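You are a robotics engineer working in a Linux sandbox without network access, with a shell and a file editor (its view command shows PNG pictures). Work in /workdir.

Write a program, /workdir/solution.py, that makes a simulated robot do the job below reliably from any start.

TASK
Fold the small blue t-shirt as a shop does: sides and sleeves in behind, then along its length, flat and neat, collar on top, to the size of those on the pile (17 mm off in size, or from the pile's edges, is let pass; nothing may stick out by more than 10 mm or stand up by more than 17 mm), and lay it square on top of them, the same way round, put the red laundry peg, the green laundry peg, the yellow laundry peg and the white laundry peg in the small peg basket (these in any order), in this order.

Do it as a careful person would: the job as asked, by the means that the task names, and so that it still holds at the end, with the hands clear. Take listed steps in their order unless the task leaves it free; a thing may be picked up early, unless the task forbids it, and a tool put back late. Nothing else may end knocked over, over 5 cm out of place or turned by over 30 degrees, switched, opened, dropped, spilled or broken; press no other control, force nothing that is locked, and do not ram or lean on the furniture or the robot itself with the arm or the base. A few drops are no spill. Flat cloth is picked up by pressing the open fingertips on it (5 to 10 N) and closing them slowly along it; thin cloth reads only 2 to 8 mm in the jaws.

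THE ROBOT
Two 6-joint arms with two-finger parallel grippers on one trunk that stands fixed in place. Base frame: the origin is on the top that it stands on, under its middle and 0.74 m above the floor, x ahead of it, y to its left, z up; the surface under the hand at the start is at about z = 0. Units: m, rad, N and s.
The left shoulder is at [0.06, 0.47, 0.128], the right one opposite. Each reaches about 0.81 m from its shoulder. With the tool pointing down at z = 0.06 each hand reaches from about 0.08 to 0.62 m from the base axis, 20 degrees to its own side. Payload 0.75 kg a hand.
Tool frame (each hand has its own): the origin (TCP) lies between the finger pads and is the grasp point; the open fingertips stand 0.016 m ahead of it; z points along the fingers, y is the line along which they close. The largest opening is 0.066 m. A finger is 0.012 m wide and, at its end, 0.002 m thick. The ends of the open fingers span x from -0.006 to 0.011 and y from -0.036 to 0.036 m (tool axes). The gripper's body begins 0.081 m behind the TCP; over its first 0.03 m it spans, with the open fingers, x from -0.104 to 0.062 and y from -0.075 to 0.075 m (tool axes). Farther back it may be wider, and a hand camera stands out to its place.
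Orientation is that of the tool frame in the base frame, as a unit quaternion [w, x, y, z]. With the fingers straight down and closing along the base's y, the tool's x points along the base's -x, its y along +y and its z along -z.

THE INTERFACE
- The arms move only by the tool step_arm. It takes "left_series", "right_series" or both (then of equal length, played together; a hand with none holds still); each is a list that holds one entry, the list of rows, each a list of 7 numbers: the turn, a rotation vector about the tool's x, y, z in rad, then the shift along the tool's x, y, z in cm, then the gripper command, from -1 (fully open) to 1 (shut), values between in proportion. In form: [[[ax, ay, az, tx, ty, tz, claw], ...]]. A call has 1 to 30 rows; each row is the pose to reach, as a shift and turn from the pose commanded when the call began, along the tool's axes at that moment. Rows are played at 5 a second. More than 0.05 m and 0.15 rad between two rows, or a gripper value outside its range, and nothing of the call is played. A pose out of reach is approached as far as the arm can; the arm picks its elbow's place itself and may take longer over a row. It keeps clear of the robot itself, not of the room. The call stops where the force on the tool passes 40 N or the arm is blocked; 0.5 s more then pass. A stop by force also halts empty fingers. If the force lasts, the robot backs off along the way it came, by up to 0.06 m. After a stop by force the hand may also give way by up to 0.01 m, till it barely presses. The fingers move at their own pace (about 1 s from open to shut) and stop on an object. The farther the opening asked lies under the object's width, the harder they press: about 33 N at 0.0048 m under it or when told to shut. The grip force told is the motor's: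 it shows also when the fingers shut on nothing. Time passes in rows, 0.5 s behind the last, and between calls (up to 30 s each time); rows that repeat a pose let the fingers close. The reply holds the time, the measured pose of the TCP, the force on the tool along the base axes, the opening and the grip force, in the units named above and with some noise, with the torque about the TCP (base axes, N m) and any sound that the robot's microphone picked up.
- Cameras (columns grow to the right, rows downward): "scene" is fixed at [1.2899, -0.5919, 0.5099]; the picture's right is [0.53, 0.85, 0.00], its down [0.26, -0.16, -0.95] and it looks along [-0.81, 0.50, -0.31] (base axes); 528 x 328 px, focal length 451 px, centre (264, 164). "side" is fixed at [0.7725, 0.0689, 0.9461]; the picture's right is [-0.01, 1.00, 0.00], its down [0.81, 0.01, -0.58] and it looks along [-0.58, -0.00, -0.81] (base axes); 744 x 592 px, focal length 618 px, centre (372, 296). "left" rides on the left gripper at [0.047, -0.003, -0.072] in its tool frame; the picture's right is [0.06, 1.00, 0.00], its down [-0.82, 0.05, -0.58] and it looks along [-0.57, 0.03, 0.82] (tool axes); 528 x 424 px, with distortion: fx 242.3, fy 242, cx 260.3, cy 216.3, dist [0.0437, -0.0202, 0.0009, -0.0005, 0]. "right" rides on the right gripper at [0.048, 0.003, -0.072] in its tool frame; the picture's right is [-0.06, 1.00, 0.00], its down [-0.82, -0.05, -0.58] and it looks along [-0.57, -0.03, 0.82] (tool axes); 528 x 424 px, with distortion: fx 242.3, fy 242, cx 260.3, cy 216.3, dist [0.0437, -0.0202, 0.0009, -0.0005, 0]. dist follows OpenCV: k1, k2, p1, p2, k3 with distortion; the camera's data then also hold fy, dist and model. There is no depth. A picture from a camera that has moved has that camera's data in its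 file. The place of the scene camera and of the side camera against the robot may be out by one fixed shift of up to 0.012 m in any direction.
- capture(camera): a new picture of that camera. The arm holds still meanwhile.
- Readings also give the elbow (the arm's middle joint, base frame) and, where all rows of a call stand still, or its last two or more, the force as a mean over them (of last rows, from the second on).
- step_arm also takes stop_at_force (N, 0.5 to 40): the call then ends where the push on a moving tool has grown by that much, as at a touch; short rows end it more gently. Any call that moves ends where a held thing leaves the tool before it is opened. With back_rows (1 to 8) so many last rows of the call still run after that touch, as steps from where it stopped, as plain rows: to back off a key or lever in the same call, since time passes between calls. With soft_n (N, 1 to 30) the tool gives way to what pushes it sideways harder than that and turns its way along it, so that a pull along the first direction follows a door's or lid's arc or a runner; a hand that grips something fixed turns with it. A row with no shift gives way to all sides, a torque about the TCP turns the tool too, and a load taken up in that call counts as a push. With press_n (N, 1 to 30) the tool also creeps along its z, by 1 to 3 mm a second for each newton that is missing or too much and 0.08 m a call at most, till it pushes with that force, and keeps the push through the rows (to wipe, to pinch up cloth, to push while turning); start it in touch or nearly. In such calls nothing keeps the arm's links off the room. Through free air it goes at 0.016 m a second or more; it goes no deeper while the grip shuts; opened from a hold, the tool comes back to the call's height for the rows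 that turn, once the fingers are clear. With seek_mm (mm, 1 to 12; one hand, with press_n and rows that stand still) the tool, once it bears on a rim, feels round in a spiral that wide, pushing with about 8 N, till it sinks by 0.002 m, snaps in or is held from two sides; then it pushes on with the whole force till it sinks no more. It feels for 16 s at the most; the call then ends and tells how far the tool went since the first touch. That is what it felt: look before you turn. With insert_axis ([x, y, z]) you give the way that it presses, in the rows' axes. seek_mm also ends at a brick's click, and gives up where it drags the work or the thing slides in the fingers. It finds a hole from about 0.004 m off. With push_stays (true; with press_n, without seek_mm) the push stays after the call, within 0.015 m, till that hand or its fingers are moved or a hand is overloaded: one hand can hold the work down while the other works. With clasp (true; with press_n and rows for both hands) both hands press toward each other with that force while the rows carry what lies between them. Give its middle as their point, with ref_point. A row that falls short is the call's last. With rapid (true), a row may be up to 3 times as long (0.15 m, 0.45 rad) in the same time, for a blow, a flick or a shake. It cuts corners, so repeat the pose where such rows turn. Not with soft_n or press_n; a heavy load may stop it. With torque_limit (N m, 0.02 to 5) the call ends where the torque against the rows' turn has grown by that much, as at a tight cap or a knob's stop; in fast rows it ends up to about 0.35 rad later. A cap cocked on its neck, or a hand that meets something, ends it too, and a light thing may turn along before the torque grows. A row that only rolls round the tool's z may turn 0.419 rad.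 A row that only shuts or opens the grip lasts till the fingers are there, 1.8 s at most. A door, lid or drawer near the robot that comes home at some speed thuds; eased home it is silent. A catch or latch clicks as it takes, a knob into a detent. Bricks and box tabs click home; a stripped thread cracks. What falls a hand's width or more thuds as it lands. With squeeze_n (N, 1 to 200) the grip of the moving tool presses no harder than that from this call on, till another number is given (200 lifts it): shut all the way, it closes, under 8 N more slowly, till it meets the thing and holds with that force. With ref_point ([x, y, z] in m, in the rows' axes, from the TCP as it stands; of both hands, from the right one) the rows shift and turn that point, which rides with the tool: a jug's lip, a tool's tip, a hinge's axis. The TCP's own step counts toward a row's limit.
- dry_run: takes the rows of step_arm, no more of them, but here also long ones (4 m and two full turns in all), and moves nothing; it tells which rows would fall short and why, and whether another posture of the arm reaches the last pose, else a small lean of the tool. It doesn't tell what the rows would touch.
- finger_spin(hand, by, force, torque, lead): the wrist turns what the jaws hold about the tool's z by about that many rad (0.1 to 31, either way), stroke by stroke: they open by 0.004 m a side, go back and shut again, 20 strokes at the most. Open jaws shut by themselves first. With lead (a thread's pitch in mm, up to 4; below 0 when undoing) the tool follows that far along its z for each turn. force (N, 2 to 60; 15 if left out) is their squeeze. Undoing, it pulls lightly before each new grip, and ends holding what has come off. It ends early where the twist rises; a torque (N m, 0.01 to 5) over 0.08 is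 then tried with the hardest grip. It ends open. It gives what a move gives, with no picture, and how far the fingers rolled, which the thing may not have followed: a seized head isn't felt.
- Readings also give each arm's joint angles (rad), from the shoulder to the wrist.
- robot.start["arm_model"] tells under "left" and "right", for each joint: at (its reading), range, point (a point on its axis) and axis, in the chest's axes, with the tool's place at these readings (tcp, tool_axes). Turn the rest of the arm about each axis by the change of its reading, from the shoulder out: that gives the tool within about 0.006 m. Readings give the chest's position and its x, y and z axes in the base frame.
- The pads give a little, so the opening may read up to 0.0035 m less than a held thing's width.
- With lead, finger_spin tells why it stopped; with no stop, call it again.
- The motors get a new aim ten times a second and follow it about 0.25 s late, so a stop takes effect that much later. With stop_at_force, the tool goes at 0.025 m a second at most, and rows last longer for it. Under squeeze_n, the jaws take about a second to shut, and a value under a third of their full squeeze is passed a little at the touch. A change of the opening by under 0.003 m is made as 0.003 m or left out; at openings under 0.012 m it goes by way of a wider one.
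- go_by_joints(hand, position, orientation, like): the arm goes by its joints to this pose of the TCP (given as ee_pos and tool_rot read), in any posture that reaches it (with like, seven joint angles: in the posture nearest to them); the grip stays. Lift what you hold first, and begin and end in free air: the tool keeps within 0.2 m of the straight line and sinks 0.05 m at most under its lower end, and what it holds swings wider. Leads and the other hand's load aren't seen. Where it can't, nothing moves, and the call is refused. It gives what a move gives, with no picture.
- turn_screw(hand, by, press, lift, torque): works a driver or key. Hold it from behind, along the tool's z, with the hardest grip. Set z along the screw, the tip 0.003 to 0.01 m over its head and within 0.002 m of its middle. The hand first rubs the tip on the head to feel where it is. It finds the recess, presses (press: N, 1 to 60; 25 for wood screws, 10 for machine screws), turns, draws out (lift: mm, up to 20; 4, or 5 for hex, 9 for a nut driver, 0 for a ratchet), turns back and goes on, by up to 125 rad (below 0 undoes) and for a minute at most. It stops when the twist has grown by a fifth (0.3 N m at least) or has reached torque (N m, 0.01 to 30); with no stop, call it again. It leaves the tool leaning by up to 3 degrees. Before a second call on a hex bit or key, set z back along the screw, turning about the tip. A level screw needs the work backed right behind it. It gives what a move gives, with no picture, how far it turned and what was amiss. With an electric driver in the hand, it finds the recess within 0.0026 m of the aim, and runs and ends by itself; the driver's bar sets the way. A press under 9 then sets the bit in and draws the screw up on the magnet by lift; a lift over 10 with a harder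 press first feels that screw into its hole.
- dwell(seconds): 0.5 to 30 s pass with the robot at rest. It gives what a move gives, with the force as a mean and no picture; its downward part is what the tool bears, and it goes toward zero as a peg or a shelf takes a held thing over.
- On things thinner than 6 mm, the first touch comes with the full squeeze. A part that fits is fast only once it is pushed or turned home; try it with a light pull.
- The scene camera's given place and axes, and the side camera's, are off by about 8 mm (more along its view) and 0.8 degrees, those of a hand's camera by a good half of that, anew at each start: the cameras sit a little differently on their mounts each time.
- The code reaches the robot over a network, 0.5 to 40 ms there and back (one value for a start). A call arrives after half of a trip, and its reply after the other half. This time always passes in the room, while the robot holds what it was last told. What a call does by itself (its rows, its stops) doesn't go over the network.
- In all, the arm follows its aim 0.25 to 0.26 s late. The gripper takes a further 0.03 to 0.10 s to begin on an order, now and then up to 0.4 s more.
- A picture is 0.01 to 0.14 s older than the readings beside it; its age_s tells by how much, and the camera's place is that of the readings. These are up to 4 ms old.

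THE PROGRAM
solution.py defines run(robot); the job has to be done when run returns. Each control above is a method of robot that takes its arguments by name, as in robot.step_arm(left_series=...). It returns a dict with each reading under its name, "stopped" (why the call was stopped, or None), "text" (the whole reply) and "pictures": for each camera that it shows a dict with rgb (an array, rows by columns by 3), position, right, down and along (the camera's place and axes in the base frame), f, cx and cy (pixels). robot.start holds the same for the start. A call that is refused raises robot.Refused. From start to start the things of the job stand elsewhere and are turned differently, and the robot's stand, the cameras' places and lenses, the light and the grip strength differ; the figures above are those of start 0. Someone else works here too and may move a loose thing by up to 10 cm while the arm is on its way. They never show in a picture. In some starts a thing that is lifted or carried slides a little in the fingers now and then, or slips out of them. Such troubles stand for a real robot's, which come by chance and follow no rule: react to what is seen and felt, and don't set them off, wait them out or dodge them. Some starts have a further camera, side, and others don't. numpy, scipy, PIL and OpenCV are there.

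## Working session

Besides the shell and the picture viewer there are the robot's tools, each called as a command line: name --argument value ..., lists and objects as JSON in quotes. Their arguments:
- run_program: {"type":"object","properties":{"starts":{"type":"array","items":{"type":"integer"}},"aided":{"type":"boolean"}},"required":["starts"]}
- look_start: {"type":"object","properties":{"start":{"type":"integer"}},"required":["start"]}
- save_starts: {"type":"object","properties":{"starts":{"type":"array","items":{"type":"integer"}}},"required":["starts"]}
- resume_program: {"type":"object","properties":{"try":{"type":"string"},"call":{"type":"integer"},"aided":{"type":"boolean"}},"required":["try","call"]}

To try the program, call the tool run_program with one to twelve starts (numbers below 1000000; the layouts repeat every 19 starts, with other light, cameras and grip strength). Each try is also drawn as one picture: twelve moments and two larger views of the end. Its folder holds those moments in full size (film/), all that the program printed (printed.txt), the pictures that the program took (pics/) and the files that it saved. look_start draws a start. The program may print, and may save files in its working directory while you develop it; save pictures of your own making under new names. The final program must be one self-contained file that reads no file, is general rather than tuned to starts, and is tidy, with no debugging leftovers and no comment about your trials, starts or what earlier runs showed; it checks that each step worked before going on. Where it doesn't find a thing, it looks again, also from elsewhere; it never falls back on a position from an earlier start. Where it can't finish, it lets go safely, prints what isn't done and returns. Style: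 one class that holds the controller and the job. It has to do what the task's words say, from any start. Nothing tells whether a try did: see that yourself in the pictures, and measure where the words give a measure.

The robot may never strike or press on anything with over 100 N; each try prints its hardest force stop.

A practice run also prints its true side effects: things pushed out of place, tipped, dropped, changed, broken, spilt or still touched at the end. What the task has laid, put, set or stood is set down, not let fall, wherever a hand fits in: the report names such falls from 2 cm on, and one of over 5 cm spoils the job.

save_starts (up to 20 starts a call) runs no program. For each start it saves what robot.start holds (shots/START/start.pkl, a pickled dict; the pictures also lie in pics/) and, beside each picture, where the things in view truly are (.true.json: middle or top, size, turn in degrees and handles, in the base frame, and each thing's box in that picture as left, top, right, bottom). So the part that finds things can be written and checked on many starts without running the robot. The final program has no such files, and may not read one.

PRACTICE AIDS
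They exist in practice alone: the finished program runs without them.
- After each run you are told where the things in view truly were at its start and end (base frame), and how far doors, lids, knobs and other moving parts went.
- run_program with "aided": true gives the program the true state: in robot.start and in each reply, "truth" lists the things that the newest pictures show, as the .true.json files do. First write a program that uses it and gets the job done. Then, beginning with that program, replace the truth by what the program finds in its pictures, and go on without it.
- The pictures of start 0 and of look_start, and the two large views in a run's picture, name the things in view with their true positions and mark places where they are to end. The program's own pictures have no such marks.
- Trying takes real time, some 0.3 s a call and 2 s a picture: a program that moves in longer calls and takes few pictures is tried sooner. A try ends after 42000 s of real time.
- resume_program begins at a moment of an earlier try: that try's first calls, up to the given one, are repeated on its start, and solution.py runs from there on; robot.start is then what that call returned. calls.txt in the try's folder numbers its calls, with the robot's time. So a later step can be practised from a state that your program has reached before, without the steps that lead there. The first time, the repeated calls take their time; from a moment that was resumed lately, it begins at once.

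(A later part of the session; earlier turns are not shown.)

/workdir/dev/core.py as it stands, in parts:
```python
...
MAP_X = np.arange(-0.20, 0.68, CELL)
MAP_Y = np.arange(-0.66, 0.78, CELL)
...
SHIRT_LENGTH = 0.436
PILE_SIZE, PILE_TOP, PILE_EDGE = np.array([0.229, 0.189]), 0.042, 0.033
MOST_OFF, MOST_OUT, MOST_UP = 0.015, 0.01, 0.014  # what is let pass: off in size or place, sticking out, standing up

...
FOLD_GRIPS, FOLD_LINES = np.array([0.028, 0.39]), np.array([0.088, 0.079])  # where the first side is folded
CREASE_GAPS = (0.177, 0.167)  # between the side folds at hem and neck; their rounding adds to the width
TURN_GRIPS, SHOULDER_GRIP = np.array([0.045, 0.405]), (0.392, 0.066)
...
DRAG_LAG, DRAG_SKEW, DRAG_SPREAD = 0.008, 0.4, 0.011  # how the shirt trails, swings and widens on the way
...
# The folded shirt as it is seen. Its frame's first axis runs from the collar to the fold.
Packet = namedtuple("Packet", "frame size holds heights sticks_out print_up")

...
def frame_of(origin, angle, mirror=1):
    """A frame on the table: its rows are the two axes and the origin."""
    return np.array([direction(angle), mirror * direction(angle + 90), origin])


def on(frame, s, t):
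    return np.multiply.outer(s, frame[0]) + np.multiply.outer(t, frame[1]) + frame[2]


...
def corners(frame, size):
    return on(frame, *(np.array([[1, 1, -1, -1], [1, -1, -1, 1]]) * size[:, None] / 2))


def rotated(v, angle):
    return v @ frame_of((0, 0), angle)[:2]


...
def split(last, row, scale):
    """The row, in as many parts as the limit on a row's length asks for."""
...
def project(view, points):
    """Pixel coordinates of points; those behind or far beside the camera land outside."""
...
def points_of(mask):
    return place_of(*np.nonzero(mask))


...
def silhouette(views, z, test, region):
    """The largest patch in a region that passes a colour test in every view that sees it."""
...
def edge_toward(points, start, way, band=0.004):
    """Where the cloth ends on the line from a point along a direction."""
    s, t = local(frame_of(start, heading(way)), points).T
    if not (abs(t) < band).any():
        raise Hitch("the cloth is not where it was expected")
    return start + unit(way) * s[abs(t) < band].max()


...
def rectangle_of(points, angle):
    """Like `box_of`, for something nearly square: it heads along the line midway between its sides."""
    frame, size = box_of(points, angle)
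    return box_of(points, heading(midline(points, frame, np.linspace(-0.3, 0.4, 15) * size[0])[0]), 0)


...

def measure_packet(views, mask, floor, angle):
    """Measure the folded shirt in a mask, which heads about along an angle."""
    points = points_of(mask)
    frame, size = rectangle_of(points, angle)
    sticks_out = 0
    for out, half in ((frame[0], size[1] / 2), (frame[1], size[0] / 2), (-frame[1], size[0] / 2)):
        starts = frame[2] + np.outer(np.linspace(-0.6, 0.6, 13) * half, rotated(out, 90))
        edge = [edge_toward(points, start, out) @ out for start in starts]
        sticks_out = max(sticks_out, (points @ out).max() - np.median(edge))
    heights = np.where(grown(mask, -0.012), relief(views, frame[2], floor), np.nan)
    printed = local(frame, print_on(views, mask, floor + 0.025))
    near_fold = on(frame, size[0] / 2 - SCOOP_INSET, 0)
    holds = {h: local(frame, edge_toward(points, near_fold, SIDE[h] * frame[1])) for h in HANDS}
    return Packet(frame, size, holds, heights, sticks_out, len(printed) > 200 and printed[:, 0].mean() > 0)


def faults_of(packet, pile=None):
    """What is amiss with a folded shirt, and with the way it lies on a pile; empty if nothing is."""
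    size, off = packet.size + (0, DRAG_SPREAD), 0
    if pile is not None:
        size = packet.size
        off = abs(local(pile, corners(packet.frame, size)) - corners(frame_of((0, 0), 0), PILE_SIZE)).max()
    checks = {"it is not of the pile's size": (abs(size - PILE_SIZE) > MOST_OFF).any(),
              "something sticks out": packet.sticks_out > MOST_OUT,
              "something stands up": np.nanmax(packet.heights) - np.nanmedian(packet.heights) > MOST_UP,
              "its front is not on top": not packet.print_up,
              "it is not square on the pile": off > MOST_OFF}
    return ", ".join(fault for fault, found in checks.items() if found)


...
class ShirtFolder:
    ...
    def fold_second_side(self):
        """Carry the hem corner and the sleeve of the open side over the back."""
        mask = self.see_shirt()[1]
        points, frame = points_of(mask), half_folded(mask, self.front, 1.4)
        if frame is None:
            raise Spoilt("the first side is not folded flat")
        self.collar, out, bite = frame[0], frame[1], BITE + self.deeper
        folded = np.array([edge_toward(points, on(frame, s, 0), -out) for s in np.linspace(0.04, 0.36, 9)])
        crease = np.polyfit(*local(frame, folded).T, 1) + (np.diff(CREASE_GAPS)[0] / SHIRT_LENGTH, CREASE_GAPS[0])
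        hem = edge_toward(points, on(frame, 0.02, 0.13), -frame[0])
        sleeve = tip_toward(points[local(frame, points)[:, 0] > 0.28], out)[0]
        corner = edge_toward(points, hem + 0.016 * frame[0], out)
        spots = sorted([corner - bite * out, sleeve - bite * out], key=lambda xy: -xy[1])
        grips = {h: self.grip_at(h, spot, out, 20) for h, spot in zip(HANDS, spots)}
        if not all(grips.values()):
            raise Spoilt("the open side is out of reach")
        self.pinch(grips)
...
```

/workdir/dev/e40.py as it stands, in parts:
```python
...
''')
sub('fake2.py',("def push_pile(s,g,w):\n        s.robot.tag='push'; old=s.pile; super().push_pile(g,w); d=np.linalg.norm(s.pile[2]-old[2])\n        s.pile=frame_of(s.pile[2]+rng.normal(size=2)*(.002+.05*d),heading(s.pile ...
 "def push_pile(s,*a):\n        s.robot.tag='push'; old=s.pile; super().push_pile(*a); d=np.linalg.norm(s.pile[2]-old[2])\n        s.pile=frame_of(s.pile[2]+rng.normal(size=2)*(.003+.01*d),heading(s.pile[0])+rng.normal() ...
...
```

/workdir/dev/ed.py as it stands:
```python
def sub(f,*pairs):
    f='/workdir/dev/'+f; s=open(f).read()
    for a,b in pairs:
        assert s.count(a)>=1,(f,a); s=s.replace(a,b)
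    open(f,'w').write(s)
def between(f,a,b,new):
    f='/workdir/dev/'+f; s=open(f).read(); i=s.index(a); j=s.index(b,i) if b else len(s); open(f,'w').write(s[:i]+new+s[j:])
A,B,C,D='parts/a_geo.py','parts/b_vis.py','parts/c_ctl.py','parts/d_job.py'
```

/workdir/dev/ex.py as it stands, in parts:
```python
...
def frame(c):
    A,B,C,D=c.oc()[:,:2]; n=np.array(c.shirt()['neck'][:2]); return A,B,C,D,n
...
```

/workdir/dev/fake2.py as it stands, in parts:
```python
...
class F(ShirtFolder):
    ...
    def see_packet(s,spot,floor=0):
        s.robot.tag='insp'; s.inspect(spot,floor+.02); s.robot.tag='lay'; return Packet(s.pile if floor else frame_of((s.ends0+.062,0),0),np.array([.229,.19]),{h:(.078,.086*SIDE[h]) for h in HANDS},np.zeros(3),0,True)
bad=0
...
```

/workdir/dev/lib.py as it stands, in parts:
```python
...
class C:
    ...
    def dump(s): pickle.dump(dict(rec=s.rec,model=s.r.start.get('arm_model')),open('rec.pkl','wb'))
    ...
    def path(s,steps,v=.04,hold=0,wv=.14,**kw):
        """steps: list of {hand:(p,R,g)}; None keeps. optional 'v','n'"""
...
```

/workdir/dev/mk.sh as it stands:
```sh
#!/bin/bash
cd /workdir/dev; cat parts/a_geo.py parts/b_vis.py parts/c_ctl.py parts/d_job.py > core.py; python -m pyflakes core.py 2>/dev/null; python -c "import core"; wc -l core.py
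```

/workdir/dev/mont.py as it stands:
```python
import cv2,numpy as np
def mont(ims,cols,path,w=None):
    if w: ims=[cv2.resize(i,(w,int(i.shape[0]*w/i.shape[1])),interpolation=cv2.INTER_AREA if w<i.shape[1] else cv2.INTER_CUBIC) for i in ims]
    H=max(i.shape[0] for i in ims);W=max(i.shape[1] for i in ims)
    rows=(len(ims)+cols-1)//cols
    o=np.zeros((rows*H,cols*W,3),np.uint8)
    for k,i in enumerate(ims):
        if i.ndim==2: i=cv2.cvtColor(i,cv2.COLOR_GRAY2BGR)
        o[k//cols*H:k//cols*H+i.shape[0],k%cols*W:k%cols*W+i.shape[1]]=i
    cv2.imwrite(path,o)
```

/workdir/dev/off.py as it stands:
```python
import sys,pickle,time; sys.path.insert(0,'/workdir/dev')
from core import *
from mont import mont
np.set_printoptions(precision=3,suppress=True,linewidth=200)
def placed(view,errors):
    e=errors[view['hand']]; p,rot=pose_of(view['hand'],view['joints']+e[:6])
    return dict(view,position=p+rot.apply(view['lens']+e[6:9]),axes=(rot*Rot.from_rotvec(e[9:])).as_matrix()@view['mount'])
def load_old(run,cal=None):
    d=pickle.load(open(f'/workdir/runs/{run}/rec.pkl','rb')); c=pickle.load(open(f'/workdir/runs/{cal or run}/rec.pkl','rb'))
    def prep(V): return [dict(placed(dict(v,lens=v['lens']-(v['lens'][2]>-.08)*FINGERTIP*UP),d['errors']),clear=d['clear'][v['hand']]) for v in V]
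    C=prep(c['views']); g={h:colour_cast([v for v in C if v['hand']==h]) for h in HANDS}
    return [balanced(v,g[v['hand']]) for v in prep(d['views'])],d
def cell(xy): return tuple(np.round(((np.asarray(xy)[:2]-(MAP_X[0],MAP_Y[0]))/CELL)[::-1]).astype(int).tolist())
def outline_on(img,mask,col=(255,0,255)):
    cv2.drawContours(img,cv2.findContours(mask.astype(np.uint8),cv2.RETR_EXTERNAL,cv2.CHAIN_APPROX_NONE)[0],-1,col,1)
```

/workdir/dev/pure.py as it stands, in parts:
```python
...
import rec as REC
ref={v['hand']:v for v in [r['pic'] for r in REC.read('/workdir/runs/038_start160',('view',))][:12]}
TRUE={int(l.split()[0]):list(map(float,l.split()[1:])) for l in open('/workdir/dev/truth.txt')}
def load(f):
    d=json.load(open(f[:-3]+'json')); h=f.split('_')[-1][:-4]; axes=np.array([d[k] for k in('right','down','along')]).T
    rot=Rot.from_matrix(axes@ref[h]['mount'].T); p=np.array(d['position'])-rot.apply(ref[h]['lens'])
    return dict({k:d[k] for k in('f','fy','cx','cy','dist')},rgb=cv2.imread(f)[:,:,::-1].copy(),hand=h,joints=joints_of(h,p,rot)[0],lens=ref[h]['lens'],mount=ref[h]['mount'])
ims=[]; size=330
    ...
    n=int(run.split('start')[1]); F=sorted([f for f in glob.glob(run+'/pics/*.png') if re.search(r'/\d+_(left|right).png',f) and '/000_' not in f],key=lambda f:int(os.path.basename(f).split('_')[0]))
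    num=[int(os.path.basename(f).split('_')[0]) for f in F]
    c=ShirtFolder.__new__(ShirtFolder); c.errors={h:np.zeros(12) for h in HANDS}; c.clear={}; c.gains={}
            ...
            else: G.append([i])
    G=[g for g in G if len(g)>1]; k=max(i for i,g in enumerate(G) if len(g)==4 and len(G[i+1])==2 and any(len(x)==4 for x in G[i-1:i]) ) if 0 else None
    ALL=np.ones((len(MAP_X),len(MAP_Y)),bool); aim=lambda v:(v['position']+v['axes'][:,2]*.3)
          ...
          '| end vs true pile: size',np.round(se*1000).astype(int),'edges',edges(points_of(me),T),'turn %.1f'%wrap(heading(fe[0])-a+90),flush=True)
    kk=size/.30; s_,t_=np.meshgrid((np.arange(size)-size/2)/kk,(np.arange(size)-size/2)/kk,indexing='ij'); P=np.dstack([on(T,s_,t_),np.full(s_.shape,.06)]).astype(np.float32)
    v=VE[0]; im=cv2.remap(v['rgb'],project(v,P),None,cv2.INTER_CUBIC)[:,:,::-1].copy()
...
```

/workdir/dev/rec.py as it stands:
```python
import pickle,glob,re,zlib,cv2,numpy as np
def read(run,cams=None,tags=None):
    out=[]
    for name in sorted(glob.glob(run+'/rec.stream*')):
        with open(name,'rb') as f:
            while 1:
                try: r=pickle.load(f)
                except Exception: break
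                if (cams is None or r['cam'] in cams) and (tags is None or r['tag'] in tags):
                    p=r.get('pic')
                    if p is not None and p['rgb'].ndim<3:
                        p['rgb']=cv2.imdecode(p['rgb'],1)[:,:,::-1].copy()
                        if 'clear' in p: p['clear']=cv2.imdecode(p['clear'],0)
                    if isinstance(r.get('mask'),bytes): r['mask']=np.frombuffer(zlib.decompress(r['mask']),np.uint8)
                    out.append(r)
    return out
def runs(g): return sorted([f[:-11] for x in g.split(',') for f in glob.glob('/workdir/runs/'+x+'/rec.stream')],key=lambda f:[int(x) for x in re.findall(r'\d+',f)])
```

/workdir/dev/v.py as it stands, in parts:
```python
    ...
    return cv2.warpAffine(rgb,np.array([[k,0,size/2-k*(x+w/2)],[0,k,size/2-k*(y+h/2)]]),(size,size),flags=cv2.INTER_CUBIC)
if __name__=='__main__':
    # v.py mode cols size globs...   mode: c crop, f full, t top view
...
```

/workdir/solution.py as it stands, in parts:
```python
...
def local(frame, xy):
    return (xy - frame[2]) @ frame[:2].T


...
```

View /workdir/dev/a.png

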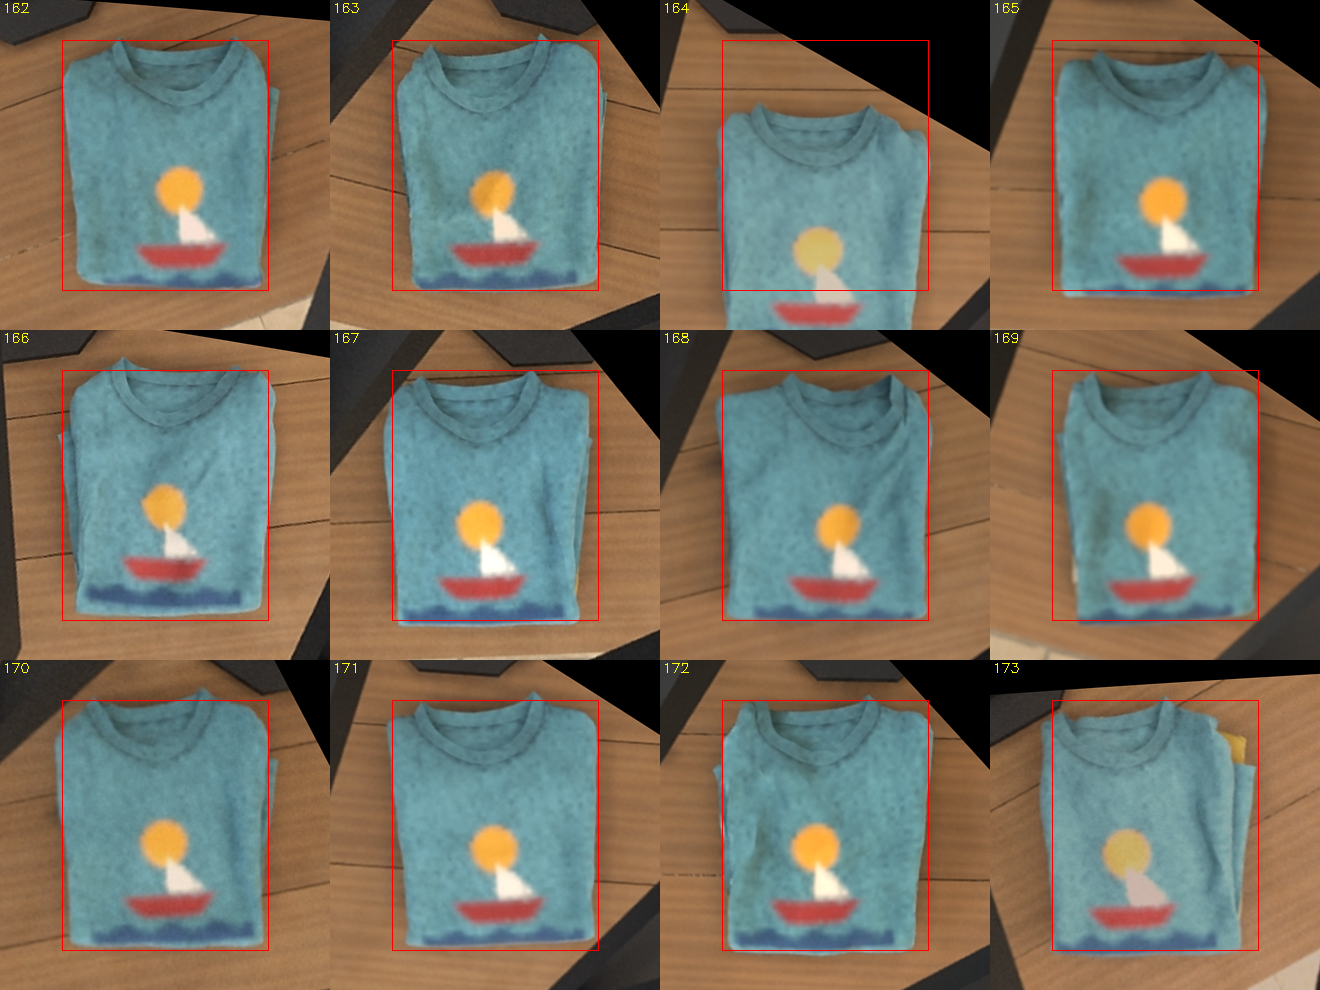

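```bash
cd /workdir && for n in 164 165 167; do echo == $n; ls runs/039_start$n/pics | grep png | sed 's/_left.png/L/;s/_right.png/R/' | tail -62 | tr '\n' ' '; echo; grep -c capture runs/039_start$n/calls.txt; grep capture runs/039_start$n/calls.txt | cut -d' ' -f1 | tail -62 | tr '\n' ' '; echo; done
```

```text
== 164
240R 254L 255R 268L 270L 272L 274L 296L 298L 300L 302L 305L 307L 331L 333L 355L 357L 378L 380L 404L 406L 427L 429L 432L 434L 436L 438L 449L 451L 453L 455L 458L 460L 481L 483L 501L 503L 519L 521L 538L 540L 563L 565L 586L 588L 604L 606L 622L 625L 627R 633R 635R 638L 639R 642R 648R 652R 659R 661R 668R 670R 677R 
122
206 219 220 232 234 236 238 259 261 263 265 268 270 293 295 316 318 338 340 363 365 385 387 390 392 394 396 406 408 410 412 415 417 437 439 457 459 474 476 493 495 517 519 539 541 557 559 575 577 579 585 587 590 591 594 600 603 610 612 619 621 627 
== 165
259L 261L 263L 292L 294L 296L 298L 301L 303L 327L 329L 350L 352L 371L 373L 397L 399L 419L 421L 425L 427L 429L 431L 442L 444L 446L 449L 452L 454L 473L 475L 495L 497L 516L 518L 536L 538L 559L 561L 580L 582L 603L 605L 625L 627L 645L 647L 660L 662L 664R 671R 673R 676L 677R 680R 687R 689R 697R 699R 706R 708R 715R 
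125
224 226 228 255 257 259 261 264 266 289 291 311 313 331 333 356 358 378 380 383 385 387 389 400 402 404 406 409 411 430 432 451 453 471 473 491 493 513 515 534 536 556 558 578 580 597 599 612 614 616 622 624 627 628 631 638 640 647 649 656 658 665 
== 167
230L 232L 234L 264L 266L 268L 270L 290L 293L 295L 297L 300L 302L 326L 328L 348L 350L 374L 376L 396L 398L 401L 403L 405L 407L 419L 421L 423L 425L 435L 437L 440L 442L 445L 447L 466L 468L 487L 489L 509L 511L 532L 535L 555L 557L 576L 578L 592L 594L 596R 603R 605R 608L 609R 613R 619R 621R 628R 630R 638R 641R 649R 
121
198 200 202 230 232 234 236 255 257 259 261 264 266 289 291 310 312 335 337 356 358 361 363 365 367 378 380 382 384 394 396 398 400 403 405 424 426 444 446 465 467 488 490 510 512 530 532 546 548 550 556 558 561 562 566 572 574 580 582 590 593 600 
```

```bash
cd /workdir/dev && python3 - <<'E'
s=open('pure.py').read()
s=s.replace("num=[int(os.path.basename(f).split('_')[0]) for f in F]","num=[int(l.split()[0]) for l in open(run+'/calls.txt') if 'capture' in l]; assert len(num)==len(F)")
s=s.replace("G=[g for g in G if len(g)>1]; k=max(i for i,g in enumerate(G) if len(g)==4 and len(G[i+1])==2 and any(len(x)==4 for x in G[i-1:i]) ) if 0 else None","G=[g for g in G if len(g)>1]")
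s=s.replace("    kk=size/.30;","    tab=[i for i in fours if see(G[i][:1])[0]['position'][0]<pile[2][0]-.15] if 0 else [i for i in fours if i>j][:1]\n    pickle.dump(dict(pile=pile,stack=V,table=see(G[tab[0]]),first=see(G[fours[0]]),end=VE,T=T),open(run+'/views.pkl','wb'))\n    kk=size/.30;")
open('pure.py','w').write(s)
E
time python3 pure.py '039*'; cat > pv.py <<'E'
# pv.py runglob keys size cols : top views saved by pure.py
import sys,glob,pickle; sys.path.insert(0,'/workdir/dev')
from off import *
size=int(sys.argv[3]); ims=[]; ALL=np.ones((len(MAP_X),len(MAP_Y)),bool)
for run in sorted(f for g in sys.argv[1].split(',') for f in glob.glob('/workdir/runs/'+g)):
    d=pickle.load(open(run+'/views.pkl','rb'))
    for key in sys.argv[2].split(','):
        V=d[key]; base=.042*(key in('stack','end')); m=silhouette(V,base+.015,is_blue,ALL); f,sz=rectangle_of(points_of(m),0); k=size/.27
        s_,t_=np.meshgrid((np.arange(size)-size/2)/k,(np.arange(size)-size/2)/k,indexing='ij'); P=np.dstack([on(f,s_,t_),np.full(s_.shape,base+.015)]).astype(np.float32)
        v=V[0]; im=cv2.remap(v['rgb'],project(v,P),None,cv2.INTER_CUBIC)[:,:,::-1].copy()
        q=(PILE_SIZE*k/2).astype(int); cv2.rectangle(im,(size//2-q[1],size//2-q[0]),(size//2+q[1],size//2+q[0]),(0,0,255),1); cv2.putText(im,f'{run[-3:]} {key} {np.round(sz*1000).astype(int)}',(2,12),0,.45,(0,255,255),1); ims.append(im)
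mont(ims,int(sys.argv[4]),'/workdir/dev/a.png')
E
python3 pv.py '039*' table,stack 250 6
```

```text
162 size [228 199] edges [-4  1  3  5] turn -0.8 out 10 up 8 top 28 something sticks out | end vs true pile: size [227 195] edges [ 0 -3 -1  6] turn -0.0
163 size [232 192] edges [ 0  1 -1  2] turn -0.8 out 8 up 11 top 33 ok | end vs true pile: size [232 191] edges [ 3 -1 -5  5] turn 1.7
164 size [231 192] edges [-3  4 -2  3] turn -0.8 out 8 up 9 top 32 ok | end vs true pile: size [231 194] edges [-8  9  2  1] turn -0.6
165 size [225 193] edges [-6  0 -4  8] turn -2.5 out 5 up 9 top 32 ok | end vs true pile: size [224 194] edges [-12   5  -3   7] turn -1.4
166 size [240 197] edges [8 1 0 6] turn -1.8 out 9 up 11 top 33 ok | end vs true pile: size [234 197] edges [ 8 -4  1  5] turn -0.3
167 size [233 193] edges [ 0  3  5 -2] turn 0.0 out 7 up 11 top 33 ok | end vs true pile: size [232 189] edges [-2  4  7 -9] turn 0.1
168 size [224 195] edges [-4 -3  4  1] turn 0.1 out 9 up 9 top 30 ok | end vs true pile: size [223 197] edges [-7 -1  5  2] turn 0.7
169 size [231 186] edges [-4  5  0 -4] turn 0.3 out 7 up 8 top 30 ok | end vs true pile: size [227 184] edges [-4  2 -7 -1] turn 2.4
170 size [237 204] edges [2 4 7 6] turn -1.5 out 10 up 11 top 33 ok | end vs true pile: size [235 200] edges [ 8 -3  5  5] turn 0.4
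171 size [229 193] edges [-3  4  7 -4] turn 1.9 out 5 up 9 top 32 ok | end vs true pile: size [227 191] edges [ 4 -5  3 -2] turn 2.4
172 size [236 199] edges [3 1 2 8] turn -2.7 out 10 up 11 top 33 ok | end vs true pile: size [236 198] edges [1 3 6 2] turn -1.1
173 size [233 198] edges [-2  5  7  0] turn 1.7 out 9 up 8 top 32 ok | end vs true pile: size [233 195] edges [-1  3 10 -6] turn 1.0
real	0m29.132s
user	0m26.783s
sys	0m1.822s
```

View /workdir/dev/a.png

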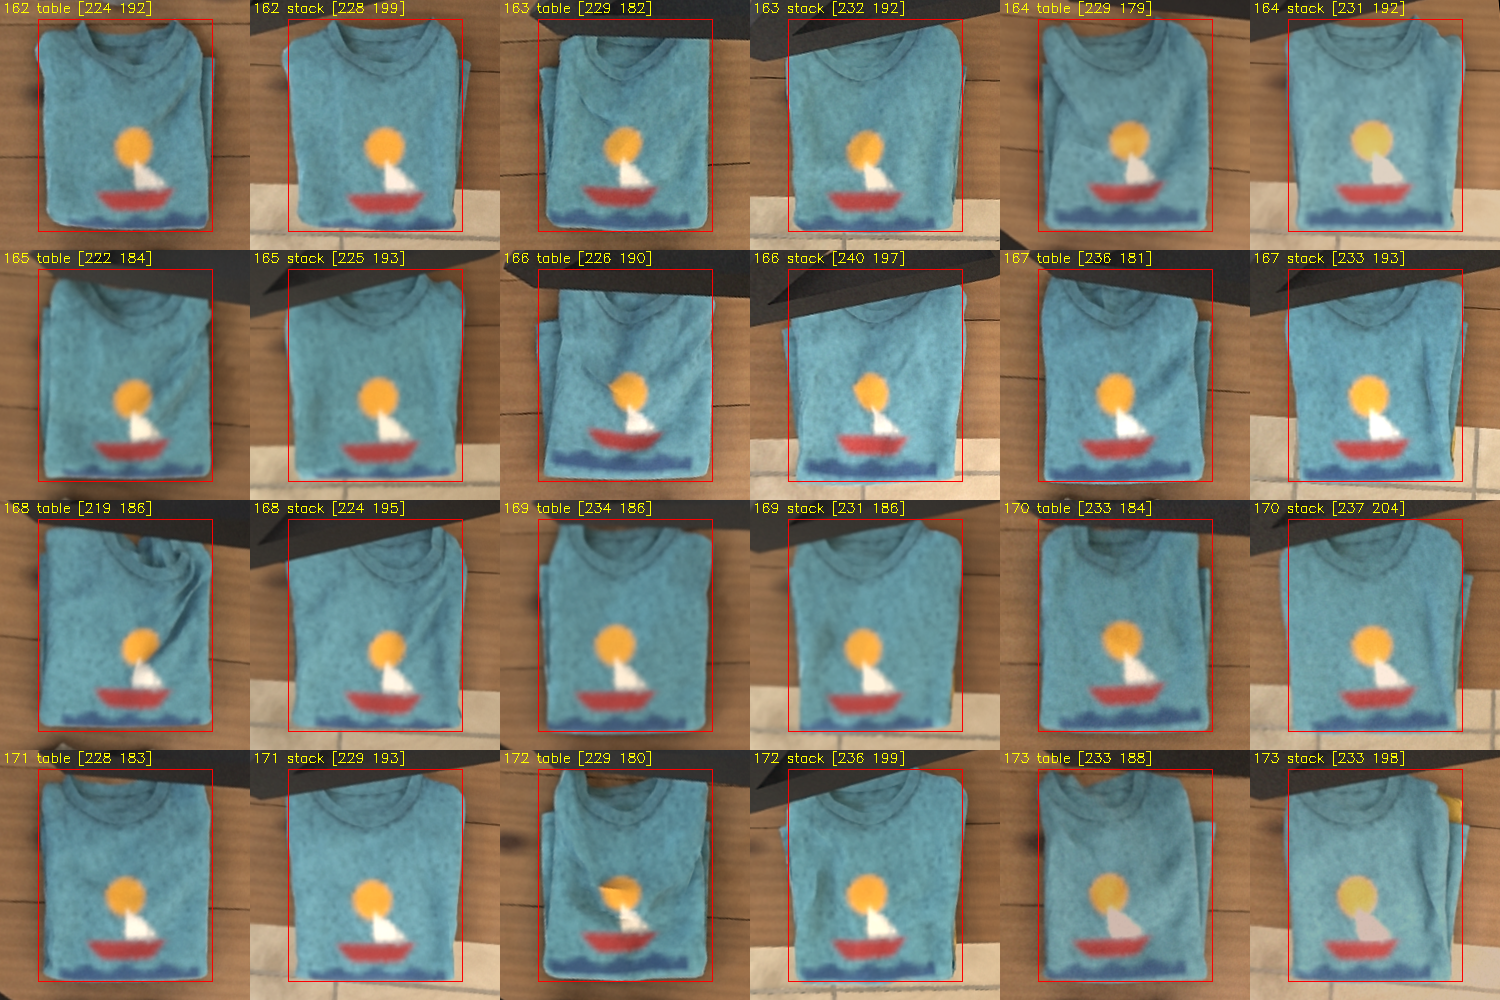

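```bash
cd /workdir; for d in runs/038_start150 runs/038_start161 runs/039_start162 runs/039_start163 runs/039_start167 runs/039_start173; do stat -c '%y %n' $d/solution.py $d/film.png | cut -c6-19,36-; done; cat > dev/t41.py <<'E'
# t41.py : side profiles of all recorded stacks
import sys,re,pickle,glob,os; sys.path.insert(0,'/workdir/dev')
from off import *
import rec as REC
ALL=np.ones((len(MAP_X),len(MAP_Y)),bool); S=np.arange(-.105,.112,.003)
cache='/workdir/dev/stacks.pkl'; D=pickle.load(open(cache,'rb')) if os.path.exists(cache) else {}
for run in REC.runs('037*,038*'):
    if any(k[0]==run[-3:] for k in D): continue
    cur=None; G={}
    for r in REC.read(run,('mark','view')):
        if r['cam']=='mark': cur=r['tag']
        elif cur and cur!='end': G.setdefault(cur,[]).append(r['pic'])
    T=list(G); last=[t for t in T if t[0]=='s'][-1]; tab=[t for t in T[:T.index(last)] if t[0]=='p'][-1]
    D[run[-3:],'stack']=points_of(silhouette(G[last],.057,is_blue,ALL)); D[run[-3:],'table']=points_of(silhouette(G[tab],.015,is_blue,ALL))
for f in sorted(glob.glob('/workdir/runs/*/views.pkl')):
    n=f[-13:-10]
    if (n,'stack') not in D:
        d=pickle.load(open(f,'rb')); D[n,'stack']=points_of(silhouette(d['stack'],.057,is_blue,ALL)); D[n,'table']=points_of(silhouette(d['table'],.015,is_blue,ALL))
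pickle.dump(D,open(cache,'wb'))
def prof(P):
    f,sz=rectangle_of(P,0); L=local(f,P)
    return sz,np.array([[ (k*L[abs(L[:,0]-s)<.002,1]).max(initial=0) for s in S] for k in(1,-1)])
if __name__=='__main__':
    import matplotlib
E
sed -i '$d' dev/t41.py; cat >> dev/t41.py <<'E'
    for n in sorted({k[0] for k in D}):
        if len(sys.argv)>1 and int(n)<int(sys.argv[1]): continue
        out=[]
        for key in('table','stack'):
            sz,E=prof(D[n,key]); W=E.sum(0); i=(S>-.092)&(S<-.04); st=(E[:,3:]-E[:,:-3])[:,i[:-3]].max(1)
            out.append(f"{np.round(sz*1000).astype(int)} W "+' '.join('%3.0f'%(1000*np.interp(s,S,W)) for s in(.1,.05,0,-.05,-.085))+f' step {np.round(st*1000).astype(int)}')
        print(n,' | '.join(out))
E
python3 dev/t41.py
```

```text
01-02 05:51:43 runs/038_start150/solution.py
01-01 00:00:00 runs/038_start150/film.png
01-02 05:51:23 runs/038_start161/solution.py
01-01 00:00:00 runs/038_start161/film.png
01-02 11:18:25 runs/039_start162/solution.py
01-01 00:00:00 runs/039_start162/film.png
01-02 11:18:43 runs/039_start163/solution.py
01-01 00:00:00 runs/039_start163/film.png
01-02 11:18:25 runs/039_start167/solution.py
01-01 00:00:00 runs/039_start167/film.png
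01-02 11:18:25 runs/039_start173/solution.py
01-01 00:00:00 runs/039_start173/film.png
138 [231 179] W 176 177 177 176 165 step [3 3] | [232 189] W 168 171 179 186 183 step [3 2]
139 [237 176] W 169 169 170 173 158 step [11  2] | [231 182] W 165 165 173 182 168 step [9 2]
140 [236 175] W 168 167 170 173 165 step [1 5] | [231 184] W 164 167 173 183 182 step [1 2]
141 [233 174] W 166 166 169 173 166 step [5 2] | [234 183] W 163 167 176 182 177 step [2 2]
142 [226 171] W 165 163 165 169 162 step [7 0] | [225 185] W 158 163 173 181 182 step [3 0]
143 [232 181] W 168 170 174 177 153 step [ 5 13] | [236 190] W 164 174 181 189 166 step [16  7]
144 [226 178] W 170 172 172 175 155 step [ 1 19] | [226 185] W 167 170 178 184 170 step [3 8]
145 [226 176] W 163 167 168 171 162 step [ 2 12] | [225 182] W 161 165 173 180 174 step [3 5]
146 [228 172] W 162 167 168 170 158 step [7 3] | [232 185] W 158 165 173 184 178 step [4 4]
147 [240 171] W 159 167 168 169 162 step [3 1] | [228 185] W 154 160 171 184 178 step [4 2]
148 [232 173] W 168 169 168 171 157 step [4 3] | [231 187] W 167 167 173 184 180 step [5 3]
149 [233 179] W 164 162 167 173 156 step [14 10] | [229 185] W 158 162 175 185 168 step [13  1]
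150 [235 176] W 171 171 173 173 162 step [3 8] | [229 183] W 163 165 174 182 176 step [1 5]
151 [226 191] W 170 173 180 186 165 step [20  1] | [224 190] W 165 170 181 188 176 step [9 2]
152 [234 183] W 173 177 179 180 165 step [11  3] | [236 197] W 167 174 186 196 183 step [10  2]
153 [233 180] W 169 172 176 177 167 step [7 3] | [235 186] W 168 173 179 182 177 step [4 1]
154 [230 182] W 173 175 181 178 174 step [2 2] | [229 191] W 167 173 182 189 185 step [4 1]
155 [234 190] W 173 176 180 187 156 step [30  0] | [229 193] W 167 171 183 191 172 step [16  1]
156 [230 182] W 179 176 177 179 173 step [4 2] | [228 192] W 176 174 182 190 184 step [6 1]
157 [234 186] W 175 180 181 181 177 step [1 7] | [230 198] W 170 173 185 195 190 step [2 6]
158 [233 188] W 177 176 179 182 170 step [18  1] | [230 192] W 174 176 181 191 185 step [6 1]
159 [225 185] W 174 172 174 180 169 step [14  1] | [227 192] W 167 169 177 186 180 step [11  0]
160 [233 182] W 173 172 175 182 166 step [15  1] | [231 187] W 168 168 177 186 182 step [1 2]
161 [227 181] W 170 176 178 178 166 step [ 1 11] | [229 191] W 164 172 184 189 172 step [ 0 15]
162 [224 192] W 168 174 180 182 174 step [14  3] | [228 199] W 168 171 182 192 182 step [13  8]
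163 [229 182] W 169 173 176 180 160 step [ 0 19] | [232 192] W 170 173 180 191 177 step [4 6]
164 [229 179] W 172 177 175 177 170 step [4 2] | [231 192] W 167 173 180 189 189 step [3 0]
165 [222 184] W 179 181 181 179 169 step [4 5] | [225 193] W 173 176 183 191 187 step [3 3]
166 [226 190] W 175 178 183 186 165 step [ 3 19] | [240 197] W 168 176 188 193 184 step [1 9]
167 [236 181] W 171 170 174 180 159 step [12  3] | [233 193] W 167 170 180 193 183 step [3 3]
168 [219 186] W 186 181 180 183 170 step [8 4] | [224 195] W 182 176 182 192 189 step [4 2]
169 [234 186] W 168 173 176 183 170 step [3 9] | [231 186] W 162 164 176 183 175 step [3 6]
170 [233 184] W 178 179 182 180 165 step [13  2] | [237 204] W 176 177 192 205 185 step [9 6]
171 [228 183] W 174 176 177 182 177 step [3 0] | [229 193] W 170 175 182 189 191 step [2 1]
172 [229 180] W 173 174 176 177 163 step [ 4 10] | [236 199] W 170 171 183 197 187 step [2 7]
173 [233 188] W 171 173 177 183 160 step [24  0] | [233 198] W 169 173 186 197 164 step [20  2]
```

```bash
cd /workdir && grep -n "FOLD_LINES =\|FOLD_LINES=\|CREASE_GAPS =\|FOLD_GRIPS, \|SHOULDER_GRIP =\|TURN_GRIPS" dev/parts_037/a_geo.py; grep -n "HALF_FOLDED = " dev/parts_037/b_vis.py; python3 dev/t40.py '037*' | cut -c1-170; grep -h "<< see_strip" runs/038_start15[0-5]/log.txt | head -12
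```

```text
55:FOLD_LINES = np.array([0.091, 0.087])  # at the two grips; narrower at the shoulders, which spread on the pile
58:FOLD_GRIPS, TURN_GRIPS = np.array([0.028, 0.39]), np.array([0.045, 0.405])
59:SHOULDER_GRIP = 0.392
246:OUTLINE, HALF_FOLDED = narrowed(-1, 1), narrowed(-0.095, 1)
138 half   94 crease -96 -92 -88 -87 -87 | strip 175 175 173 167 169 | strip 177 177 174 170 164 | pack 176 176 177 176 165 | stac 168 171 179 185 186 [-106,9]
139 half  -88 crease -93 -97 -99 -101 -107 | strip 167 167 164 167 168 | strip 168 167 164 168 167 | pack 169 169 170 173 161 | stac 163 166 174 182 173 [-109,4]
140 half   93 crease -84 -85 -86 -89 -95 | strip 173 169 165 166 170 | strip 176 175 170 167 166 | pack 168 170 171 173 182 | stac 168 176 189 195 198 [-103,-3]
140 half   89 crease -86 -86 -86 -87 -90 | strip 167 164 161 155 155 | strip 173 170 162 158 153 | pack 168 170 180 180 155 | stac 164 174 186 188 182 [-107,-29]
140 half  -91 crease -87 -85 -88 -90 -93 | strip 168 164 164 161 162 | strip 173 171 165 165 165 | pack 168 167 170 173 168 | stac 165 168 174 182 182 [-108,-7]
141 half   87 crease -97 -98 -101 -106 -113 | strip 168 165 164 167 164 | strip 171 167 162 168 162 | pack 166 166 169 173 164 | stac 165 167 176 182 180 [-105,-26]
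142 half   88 crease -98 -98 -102 -105 -110 | strip 162 162 162 164 168 | strip 167 165 162 165 167 | pack 165 164 165 168 162 | stac 159 164 173 180 182 [-100,-27]
143 half  -90 crease -89 -87 -89 -93 -97 | strip 177 170 165 165 165 | strip 178 172 164 168 163 | pack 170 170 175 179 159 | stac 165 174 183 191 173 [-114,3]
144 half  -91 crease -90 -87 -89 -88 -89 | strip 173 168 170 170 165 | strip 177 170 171 171 162 | pack 170 172 172 173 158 | stac 168 168 176 182 176 [-103,-5]
145 half  -87 crease -99 -98 -101 -104 -113 | strip 162 159 156 167 162 | strip 164 161 158 167 162 | pack 163 167 169 172 160 | stac 162 170 179 189 174 [-102,0]
145 half  -91 crease -83 -82 -86 -87 -92 | strip 162 161 161 164 167 | strip 166 161 163 165 161 | pack 168 167 168 171 167 | stac 165 165 171 180 177 [-106,10]
146 half   90 crease -84 -85 -88 -89 -98 | strip 171 164 164 162 168 | strip 168 166 165 165 167 | pack 164 167 168 171 162 | stac 159 165 174 183 182 [-113,-3]
147 half   87 crease -96 -103 -107 -109 -114 | strip 168 167 168 168 170 | strip 169 169 166 169 169 | pack 176 179 183 189 168 | stac 168 183 200 212 179 [-113,-35]
147 half   88 crease -86 -90 -92 -94 -102 | strip 167 162 161 161 168 | strip 168 167 161 164 164 | pack 162 168 168 170 164 | stac 158 159 171 183 183 [-104,-2]
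148 half   89 crease -101 -100 -101 -103 -107 | strip 165 165 165 165 168 | strip 170 168 164 165 167 | pack 169 170 169 170 159 | stac 167 170 174 183 185 [-108,-24]
149 half  -89 crease -93 -90 -92 -94 -100 | strip 170 167 167 165 167 | strip 176 168 167 165 165 | pack 168 173 182 185 156 | stac 165 169 181 187 187 [-109,19]
149 half   87 crease -92 -93 -100 -101 -108 | strip 164 165 161 168 164 | strip 167 162 162 167 165 | pack 162 163 167 173 157 | stac 158 164 177 185 170 [-100,-33]
<< see_strip1 frame[201,-224]@90.8
<< see_strip2 frame[66,1]@0.9
<< see_strip1 frame[202,-278]@90.1
<< see_strip2 frame[64,4]@-0.2
<< see_strip1 frame[204,225]@-90.4
<< see_strip2 frame[61,-3]@-0.6
<< see_strip1 frame[196,-230]@90.5
<< see_strip2 frame[68,0]@1.1
<< see_strip3 frame[197,231]@-89.0
<< see_strip4 frame[71,3]@-1.9
<< see_strip1 frame[197,-227]@90.3
<< see_strip2 frame[54,-3]@1.9
```

```bash
cd /workdir && for d in runs/038_start1{50,53,59} runs/039_start1{62,63,64,65,66,67,68,69,70,71,72,73}; do echo $(stat -c '%z' $d/solution.py | cut -c6-19) $(stat -c '%z' $d/film.png | cut -c6-19) $d; done; cd dev; python3 - <<'E'
from ed import *
sub(A,('CREASE_GAPS = (0.177, 0.167)  # between the side folds at hem and neck; their rounding adds to the width','CREASE_GAP = 0.17  # between the side folds; their rounding adds to the width'),
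 ('"frame size holds heights sticks_out print_up"','"frame size holds heights sticks_out ledge print_up"'),
 ('0.015, 0.01, 0.014  # what is let pass: off in size or place, sticking out, standing up','0.015, 0.0095, 0.014  # what is let pass: off in size or place, out, up'))
sub(D,('np.polyfit(*local(frame, folded).T, 1) + (np.diff(CREASE_GAPS)[0] / SHIRT_LENGTH, CREASE_GAPS[0])','np.polyfit(*local(frame, folded).T, 1) + (0, CREASE_GAP)'))
sub(B,('''def measure_packet(''','''def ledge_of(points, frame, size):
    """How far the folded shirt's lower half shows beside the upper: the step in its side where the hem ends."""
    starts = on(frame, np.arange(0.025, 0.083, 0.003) - size[0] / 2, 0)
    sides = np.array([[edge_toward(points, p, out, 0.002) @ out for p in starts] for out in (frame[1], -frame[1])])
    return (sides[:, 3:] - sides[:, :-3]).max()


def measure_packet('''),
('''    return Packet(frame, size, holds, heights, sticks_out, len(printed) > 200 and printed[:, 0].mean() > 0)
''','''    print_up = len(printed) > 200 and printed[:, 0].mean() > 0
    return Packet(frame, size, holds, heights, sticks_out, ledge_of(points, frame, size), print_up)
'''),
('''    size, off = packet.size + (0, DRAG_SPREAD), 0
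    if pile is not None:
        size = packet.size
        off = abs(local(pile, corners(packet.frame, size)) - corners(frame_of((0, 0), 0), PILE_SIZE)).max()
    checks = {"it is not of the pile's size": (abs(size - PILE_SIZE) > MOST_OFF).any(),
              "something sticks out": packet.sticks_out > MOST_OUT,
''','''    spread, off = DRAG_SPREAD, 0
    if pile is not None:
        spread = 0
        off = abs(local(pile, corners(packet.frame, packet.size)) - corners(frame_of((0, 0), 0), PILE_SIZE)).max()
    checks = {"it is not of the pile's size": (abs(packet.size + (0, spread) - PILE_SIZE) > MOST_OFF).any(),
              "something sticks out": packet.sticks_out > MOST_OUT,
              "its halves are not in line": packet.ledge > MOST_OUT + spread,
'''))
sub('fake2.py',('np.zeros(3),0,True)','np.zeros(3),0,0,True)'))
E
bash mk.sh; python3 - <<'E'
import sys,pickle; sys.path.insert(0,'/workdir/dev')
from core import *
D=pickle.load(open('/workdir/dev/stacks.pkl','rb'))
def so(P,f,size):
    r=[]
    for out, half in ((f[0], size[1] / 2), (f[1], size[0] / 2), (-f[1], size[0] / 2)):
        starts = f[2] + np.outer(np.linspace(-0.6, 0.6, 13) * half, rotated(out, 90))
        r.append((P @ out).max() - np.median([edge_toward(P, s, out) @ out for s in starts]))
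    return max(r)
for key in('table','stack'):
    o=[]
    for k in sorted(D):
        if k[1]==key: f,sz=rectangle_of(D[k],0); o.append(f'{k[0][1:]}:{1000*ledge_of(D[k],f,sz):.0f}/{1000*so(D[k],f,sz):.1f}')
    print(key,*o)
E
```

```text
01-02 05:51:43 01-02 07:51:36 runs/038_start150
01-02 05:51:23 01-02 08:13:31 runs/038_start153
01-02 05:51:43 01-02 06:51:44 runs/038_start159
01-02 11:18:25 01-02 12:21:53 runs/039_start162
01-02 11:18:43 01-02 12:11:07 runs/039_start163
01-02 11:18:42 01-02 12:09:26 runs/039_start164
01-02 11:18:25 01-02 12:11:36 runs/039_start165
01-02 11:18:43 01-02 12:29:31 runs/039_start166
01-02 11:18:25 01-02 12:10:58 runs/039_start167
01-02 11:18:24 01-02 12:08:28 runs/039_start168
01-02 11:18:24 01-02 12:25:18 runs/039_start169
01-02 11:18:42 01-02 12:17:07 runs/039_start170
01-02 11:18:41 01-02 12:15:34 runs/039_start171
01-02 11:18:42 01-02 12:15:40 runs/039_start172
01-02 11:18:25 01-02 12:13:15 runs/039_start173
1738 core.py
table 38:3/1.3 39:11/3.6 40:5/4.4 41:5/3.6 42:7/3.4 43:14/5.3 44:17/4.9 45:12/4.8 46:7/1.7 47:3/4.0 48:4/2.5 49:15/8.3 50:8/2.3 51:20/6.7 52:11/1.6 53:7/3.9 54:2/2.0 55:28/7.3 56:4/2.1 57:7/3.1 58:17/4.9 59:14/7.2 60:16/5.4 61:11/3.2 62:14/9.0 63:19/5.5 64:4/1.5 65:5/1.5 66:21/6.0 67:12/3.5 68:5/3.4 69:10/6.1 70:12/2.5 71:3/3.4 72:11/2.5 73:24/7.1
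stack 38:3/5.6 39:9/6.9 40:2/4.7 41:2/4.2 42:2/6.0 43:16/6.0 44:9/4.6 45:5/5.2 46:6/7.0 47:4/7.3 48:5/8.9 49:13/7.7 50:5/5.7 51:9/7.3 52:10/7.5 53:4/3.4 54:4/4.7 55:16/5.4 56:6/5.1 57:6/7.8 58:6/6.9 59:11/10.9 60:2/5.4 61:15/4.7 62:13/10.0 63:6/7.6 64:3/7.7 65:3/5.3 66:9/8.8 67:3/7.0 68:3/9.2 69:6/6.6 70:9/9.9 71:2/5.5 72:7/9.9 73:20/9.3
```

```bash
cd /workdir; awk 'length>120' dev/core.py | head; wc -l dev/core.py solution.py; cd dev; timeout 500 python3 fake2.py 1 | grep -c FAIL; cd ..; diff solution.py dev/core.py
```

```text
  1738 dev/core.py
  1729 solution.py
  3467 total
0
51c51
< MOST_OFF, MOST_OUT, MOST_UP = 0.015, 0.01, 0.014  # what is let pass: off in size or place, sticking out, standing up
---
> MOST_OFF, MOST_OUT, MOST_UP = 0.015, 0.0095, 0.014  # what is let pass: off in size or place, out, up
57c57
< CREASE_GAPS = (0.177, 0.167)  # between the side folds at hem and neck; their rounding adds to the width
---
> CREASE_GAP = 0.17  # between the side folds; their rounding adds to the width
85c85
< Packet = namedtuple("Packet", "frame size holds heights sticks_out print_up")
---
> Packet = namedtuple("Packet", "frame size holds heights sticks_out ledge print_up")
768a769,775
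> def ledge_of(points, frame, size):
>     """How far the folded shirt's lower half shows beside the upper: the step in its side where the hem ends."""
>     starts = on(frame, np.arange(0.025, 0.083, 0.003) - size[0] / 2, 0)
>     sides = np.array([[edge_toward(points, p, out, 0.002) @ out for p in starts] for out in (frame[1], -frame[1])])
>     return (sides[:, 3:] - sides[:, :-3]).max()
> 
> 
782c789,790
<     return Packet(frame, size, holds, heights, sticks_out, len(printed) > 200 and printed[:, 0].mean() > 0)
---
>     print_up = len(printed) > 200 and printed[:, 0].mean() > 0
>     return Packet(frame, size, holds, heights, sticks_out, ledge_of(points, frame, size), print_up)
787c795
<     size, off = packet.size + (0, DRAG_SPREAD), 0
---
>     spread, off = DRAG_SPREAD, 0
789,791c797,799
<         size = packet.size
<         off = abs(local(pile, corners(packet.frame, size)) - corners(frame_of((0, 0), 0), PILE_SIZE)).max()
<     checks = {"it is not of the pile's size": (abs(size - PILE_SIZE) > MOST_OFF).any(),
---
>         spread = 0
>         off = abs(local(pile, corners(packet.frame, packet.size)) - corners(frame_of((0, 0), 0), PILE_SIZE)).max()
>     checks = {"it is not of the pile's size": (abs(packet.size + (0, spread) - PILE_SIZE) > MOST_OFF).any(),
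792a801
>               "its halves are not in line": packet.ledge > MOST_OUT + spread,
1475c1484
<         crease = np.polyfit(*local(frame, folded).T, 1) + (np.diff(CREASE_GAPS)[0] / SHIRT_LENGTH, CREASE_GAPS[0])
---
>         crease = np.polyfit(*local(frame, folded).T, 1) + (0, CREASE_GAP)
```

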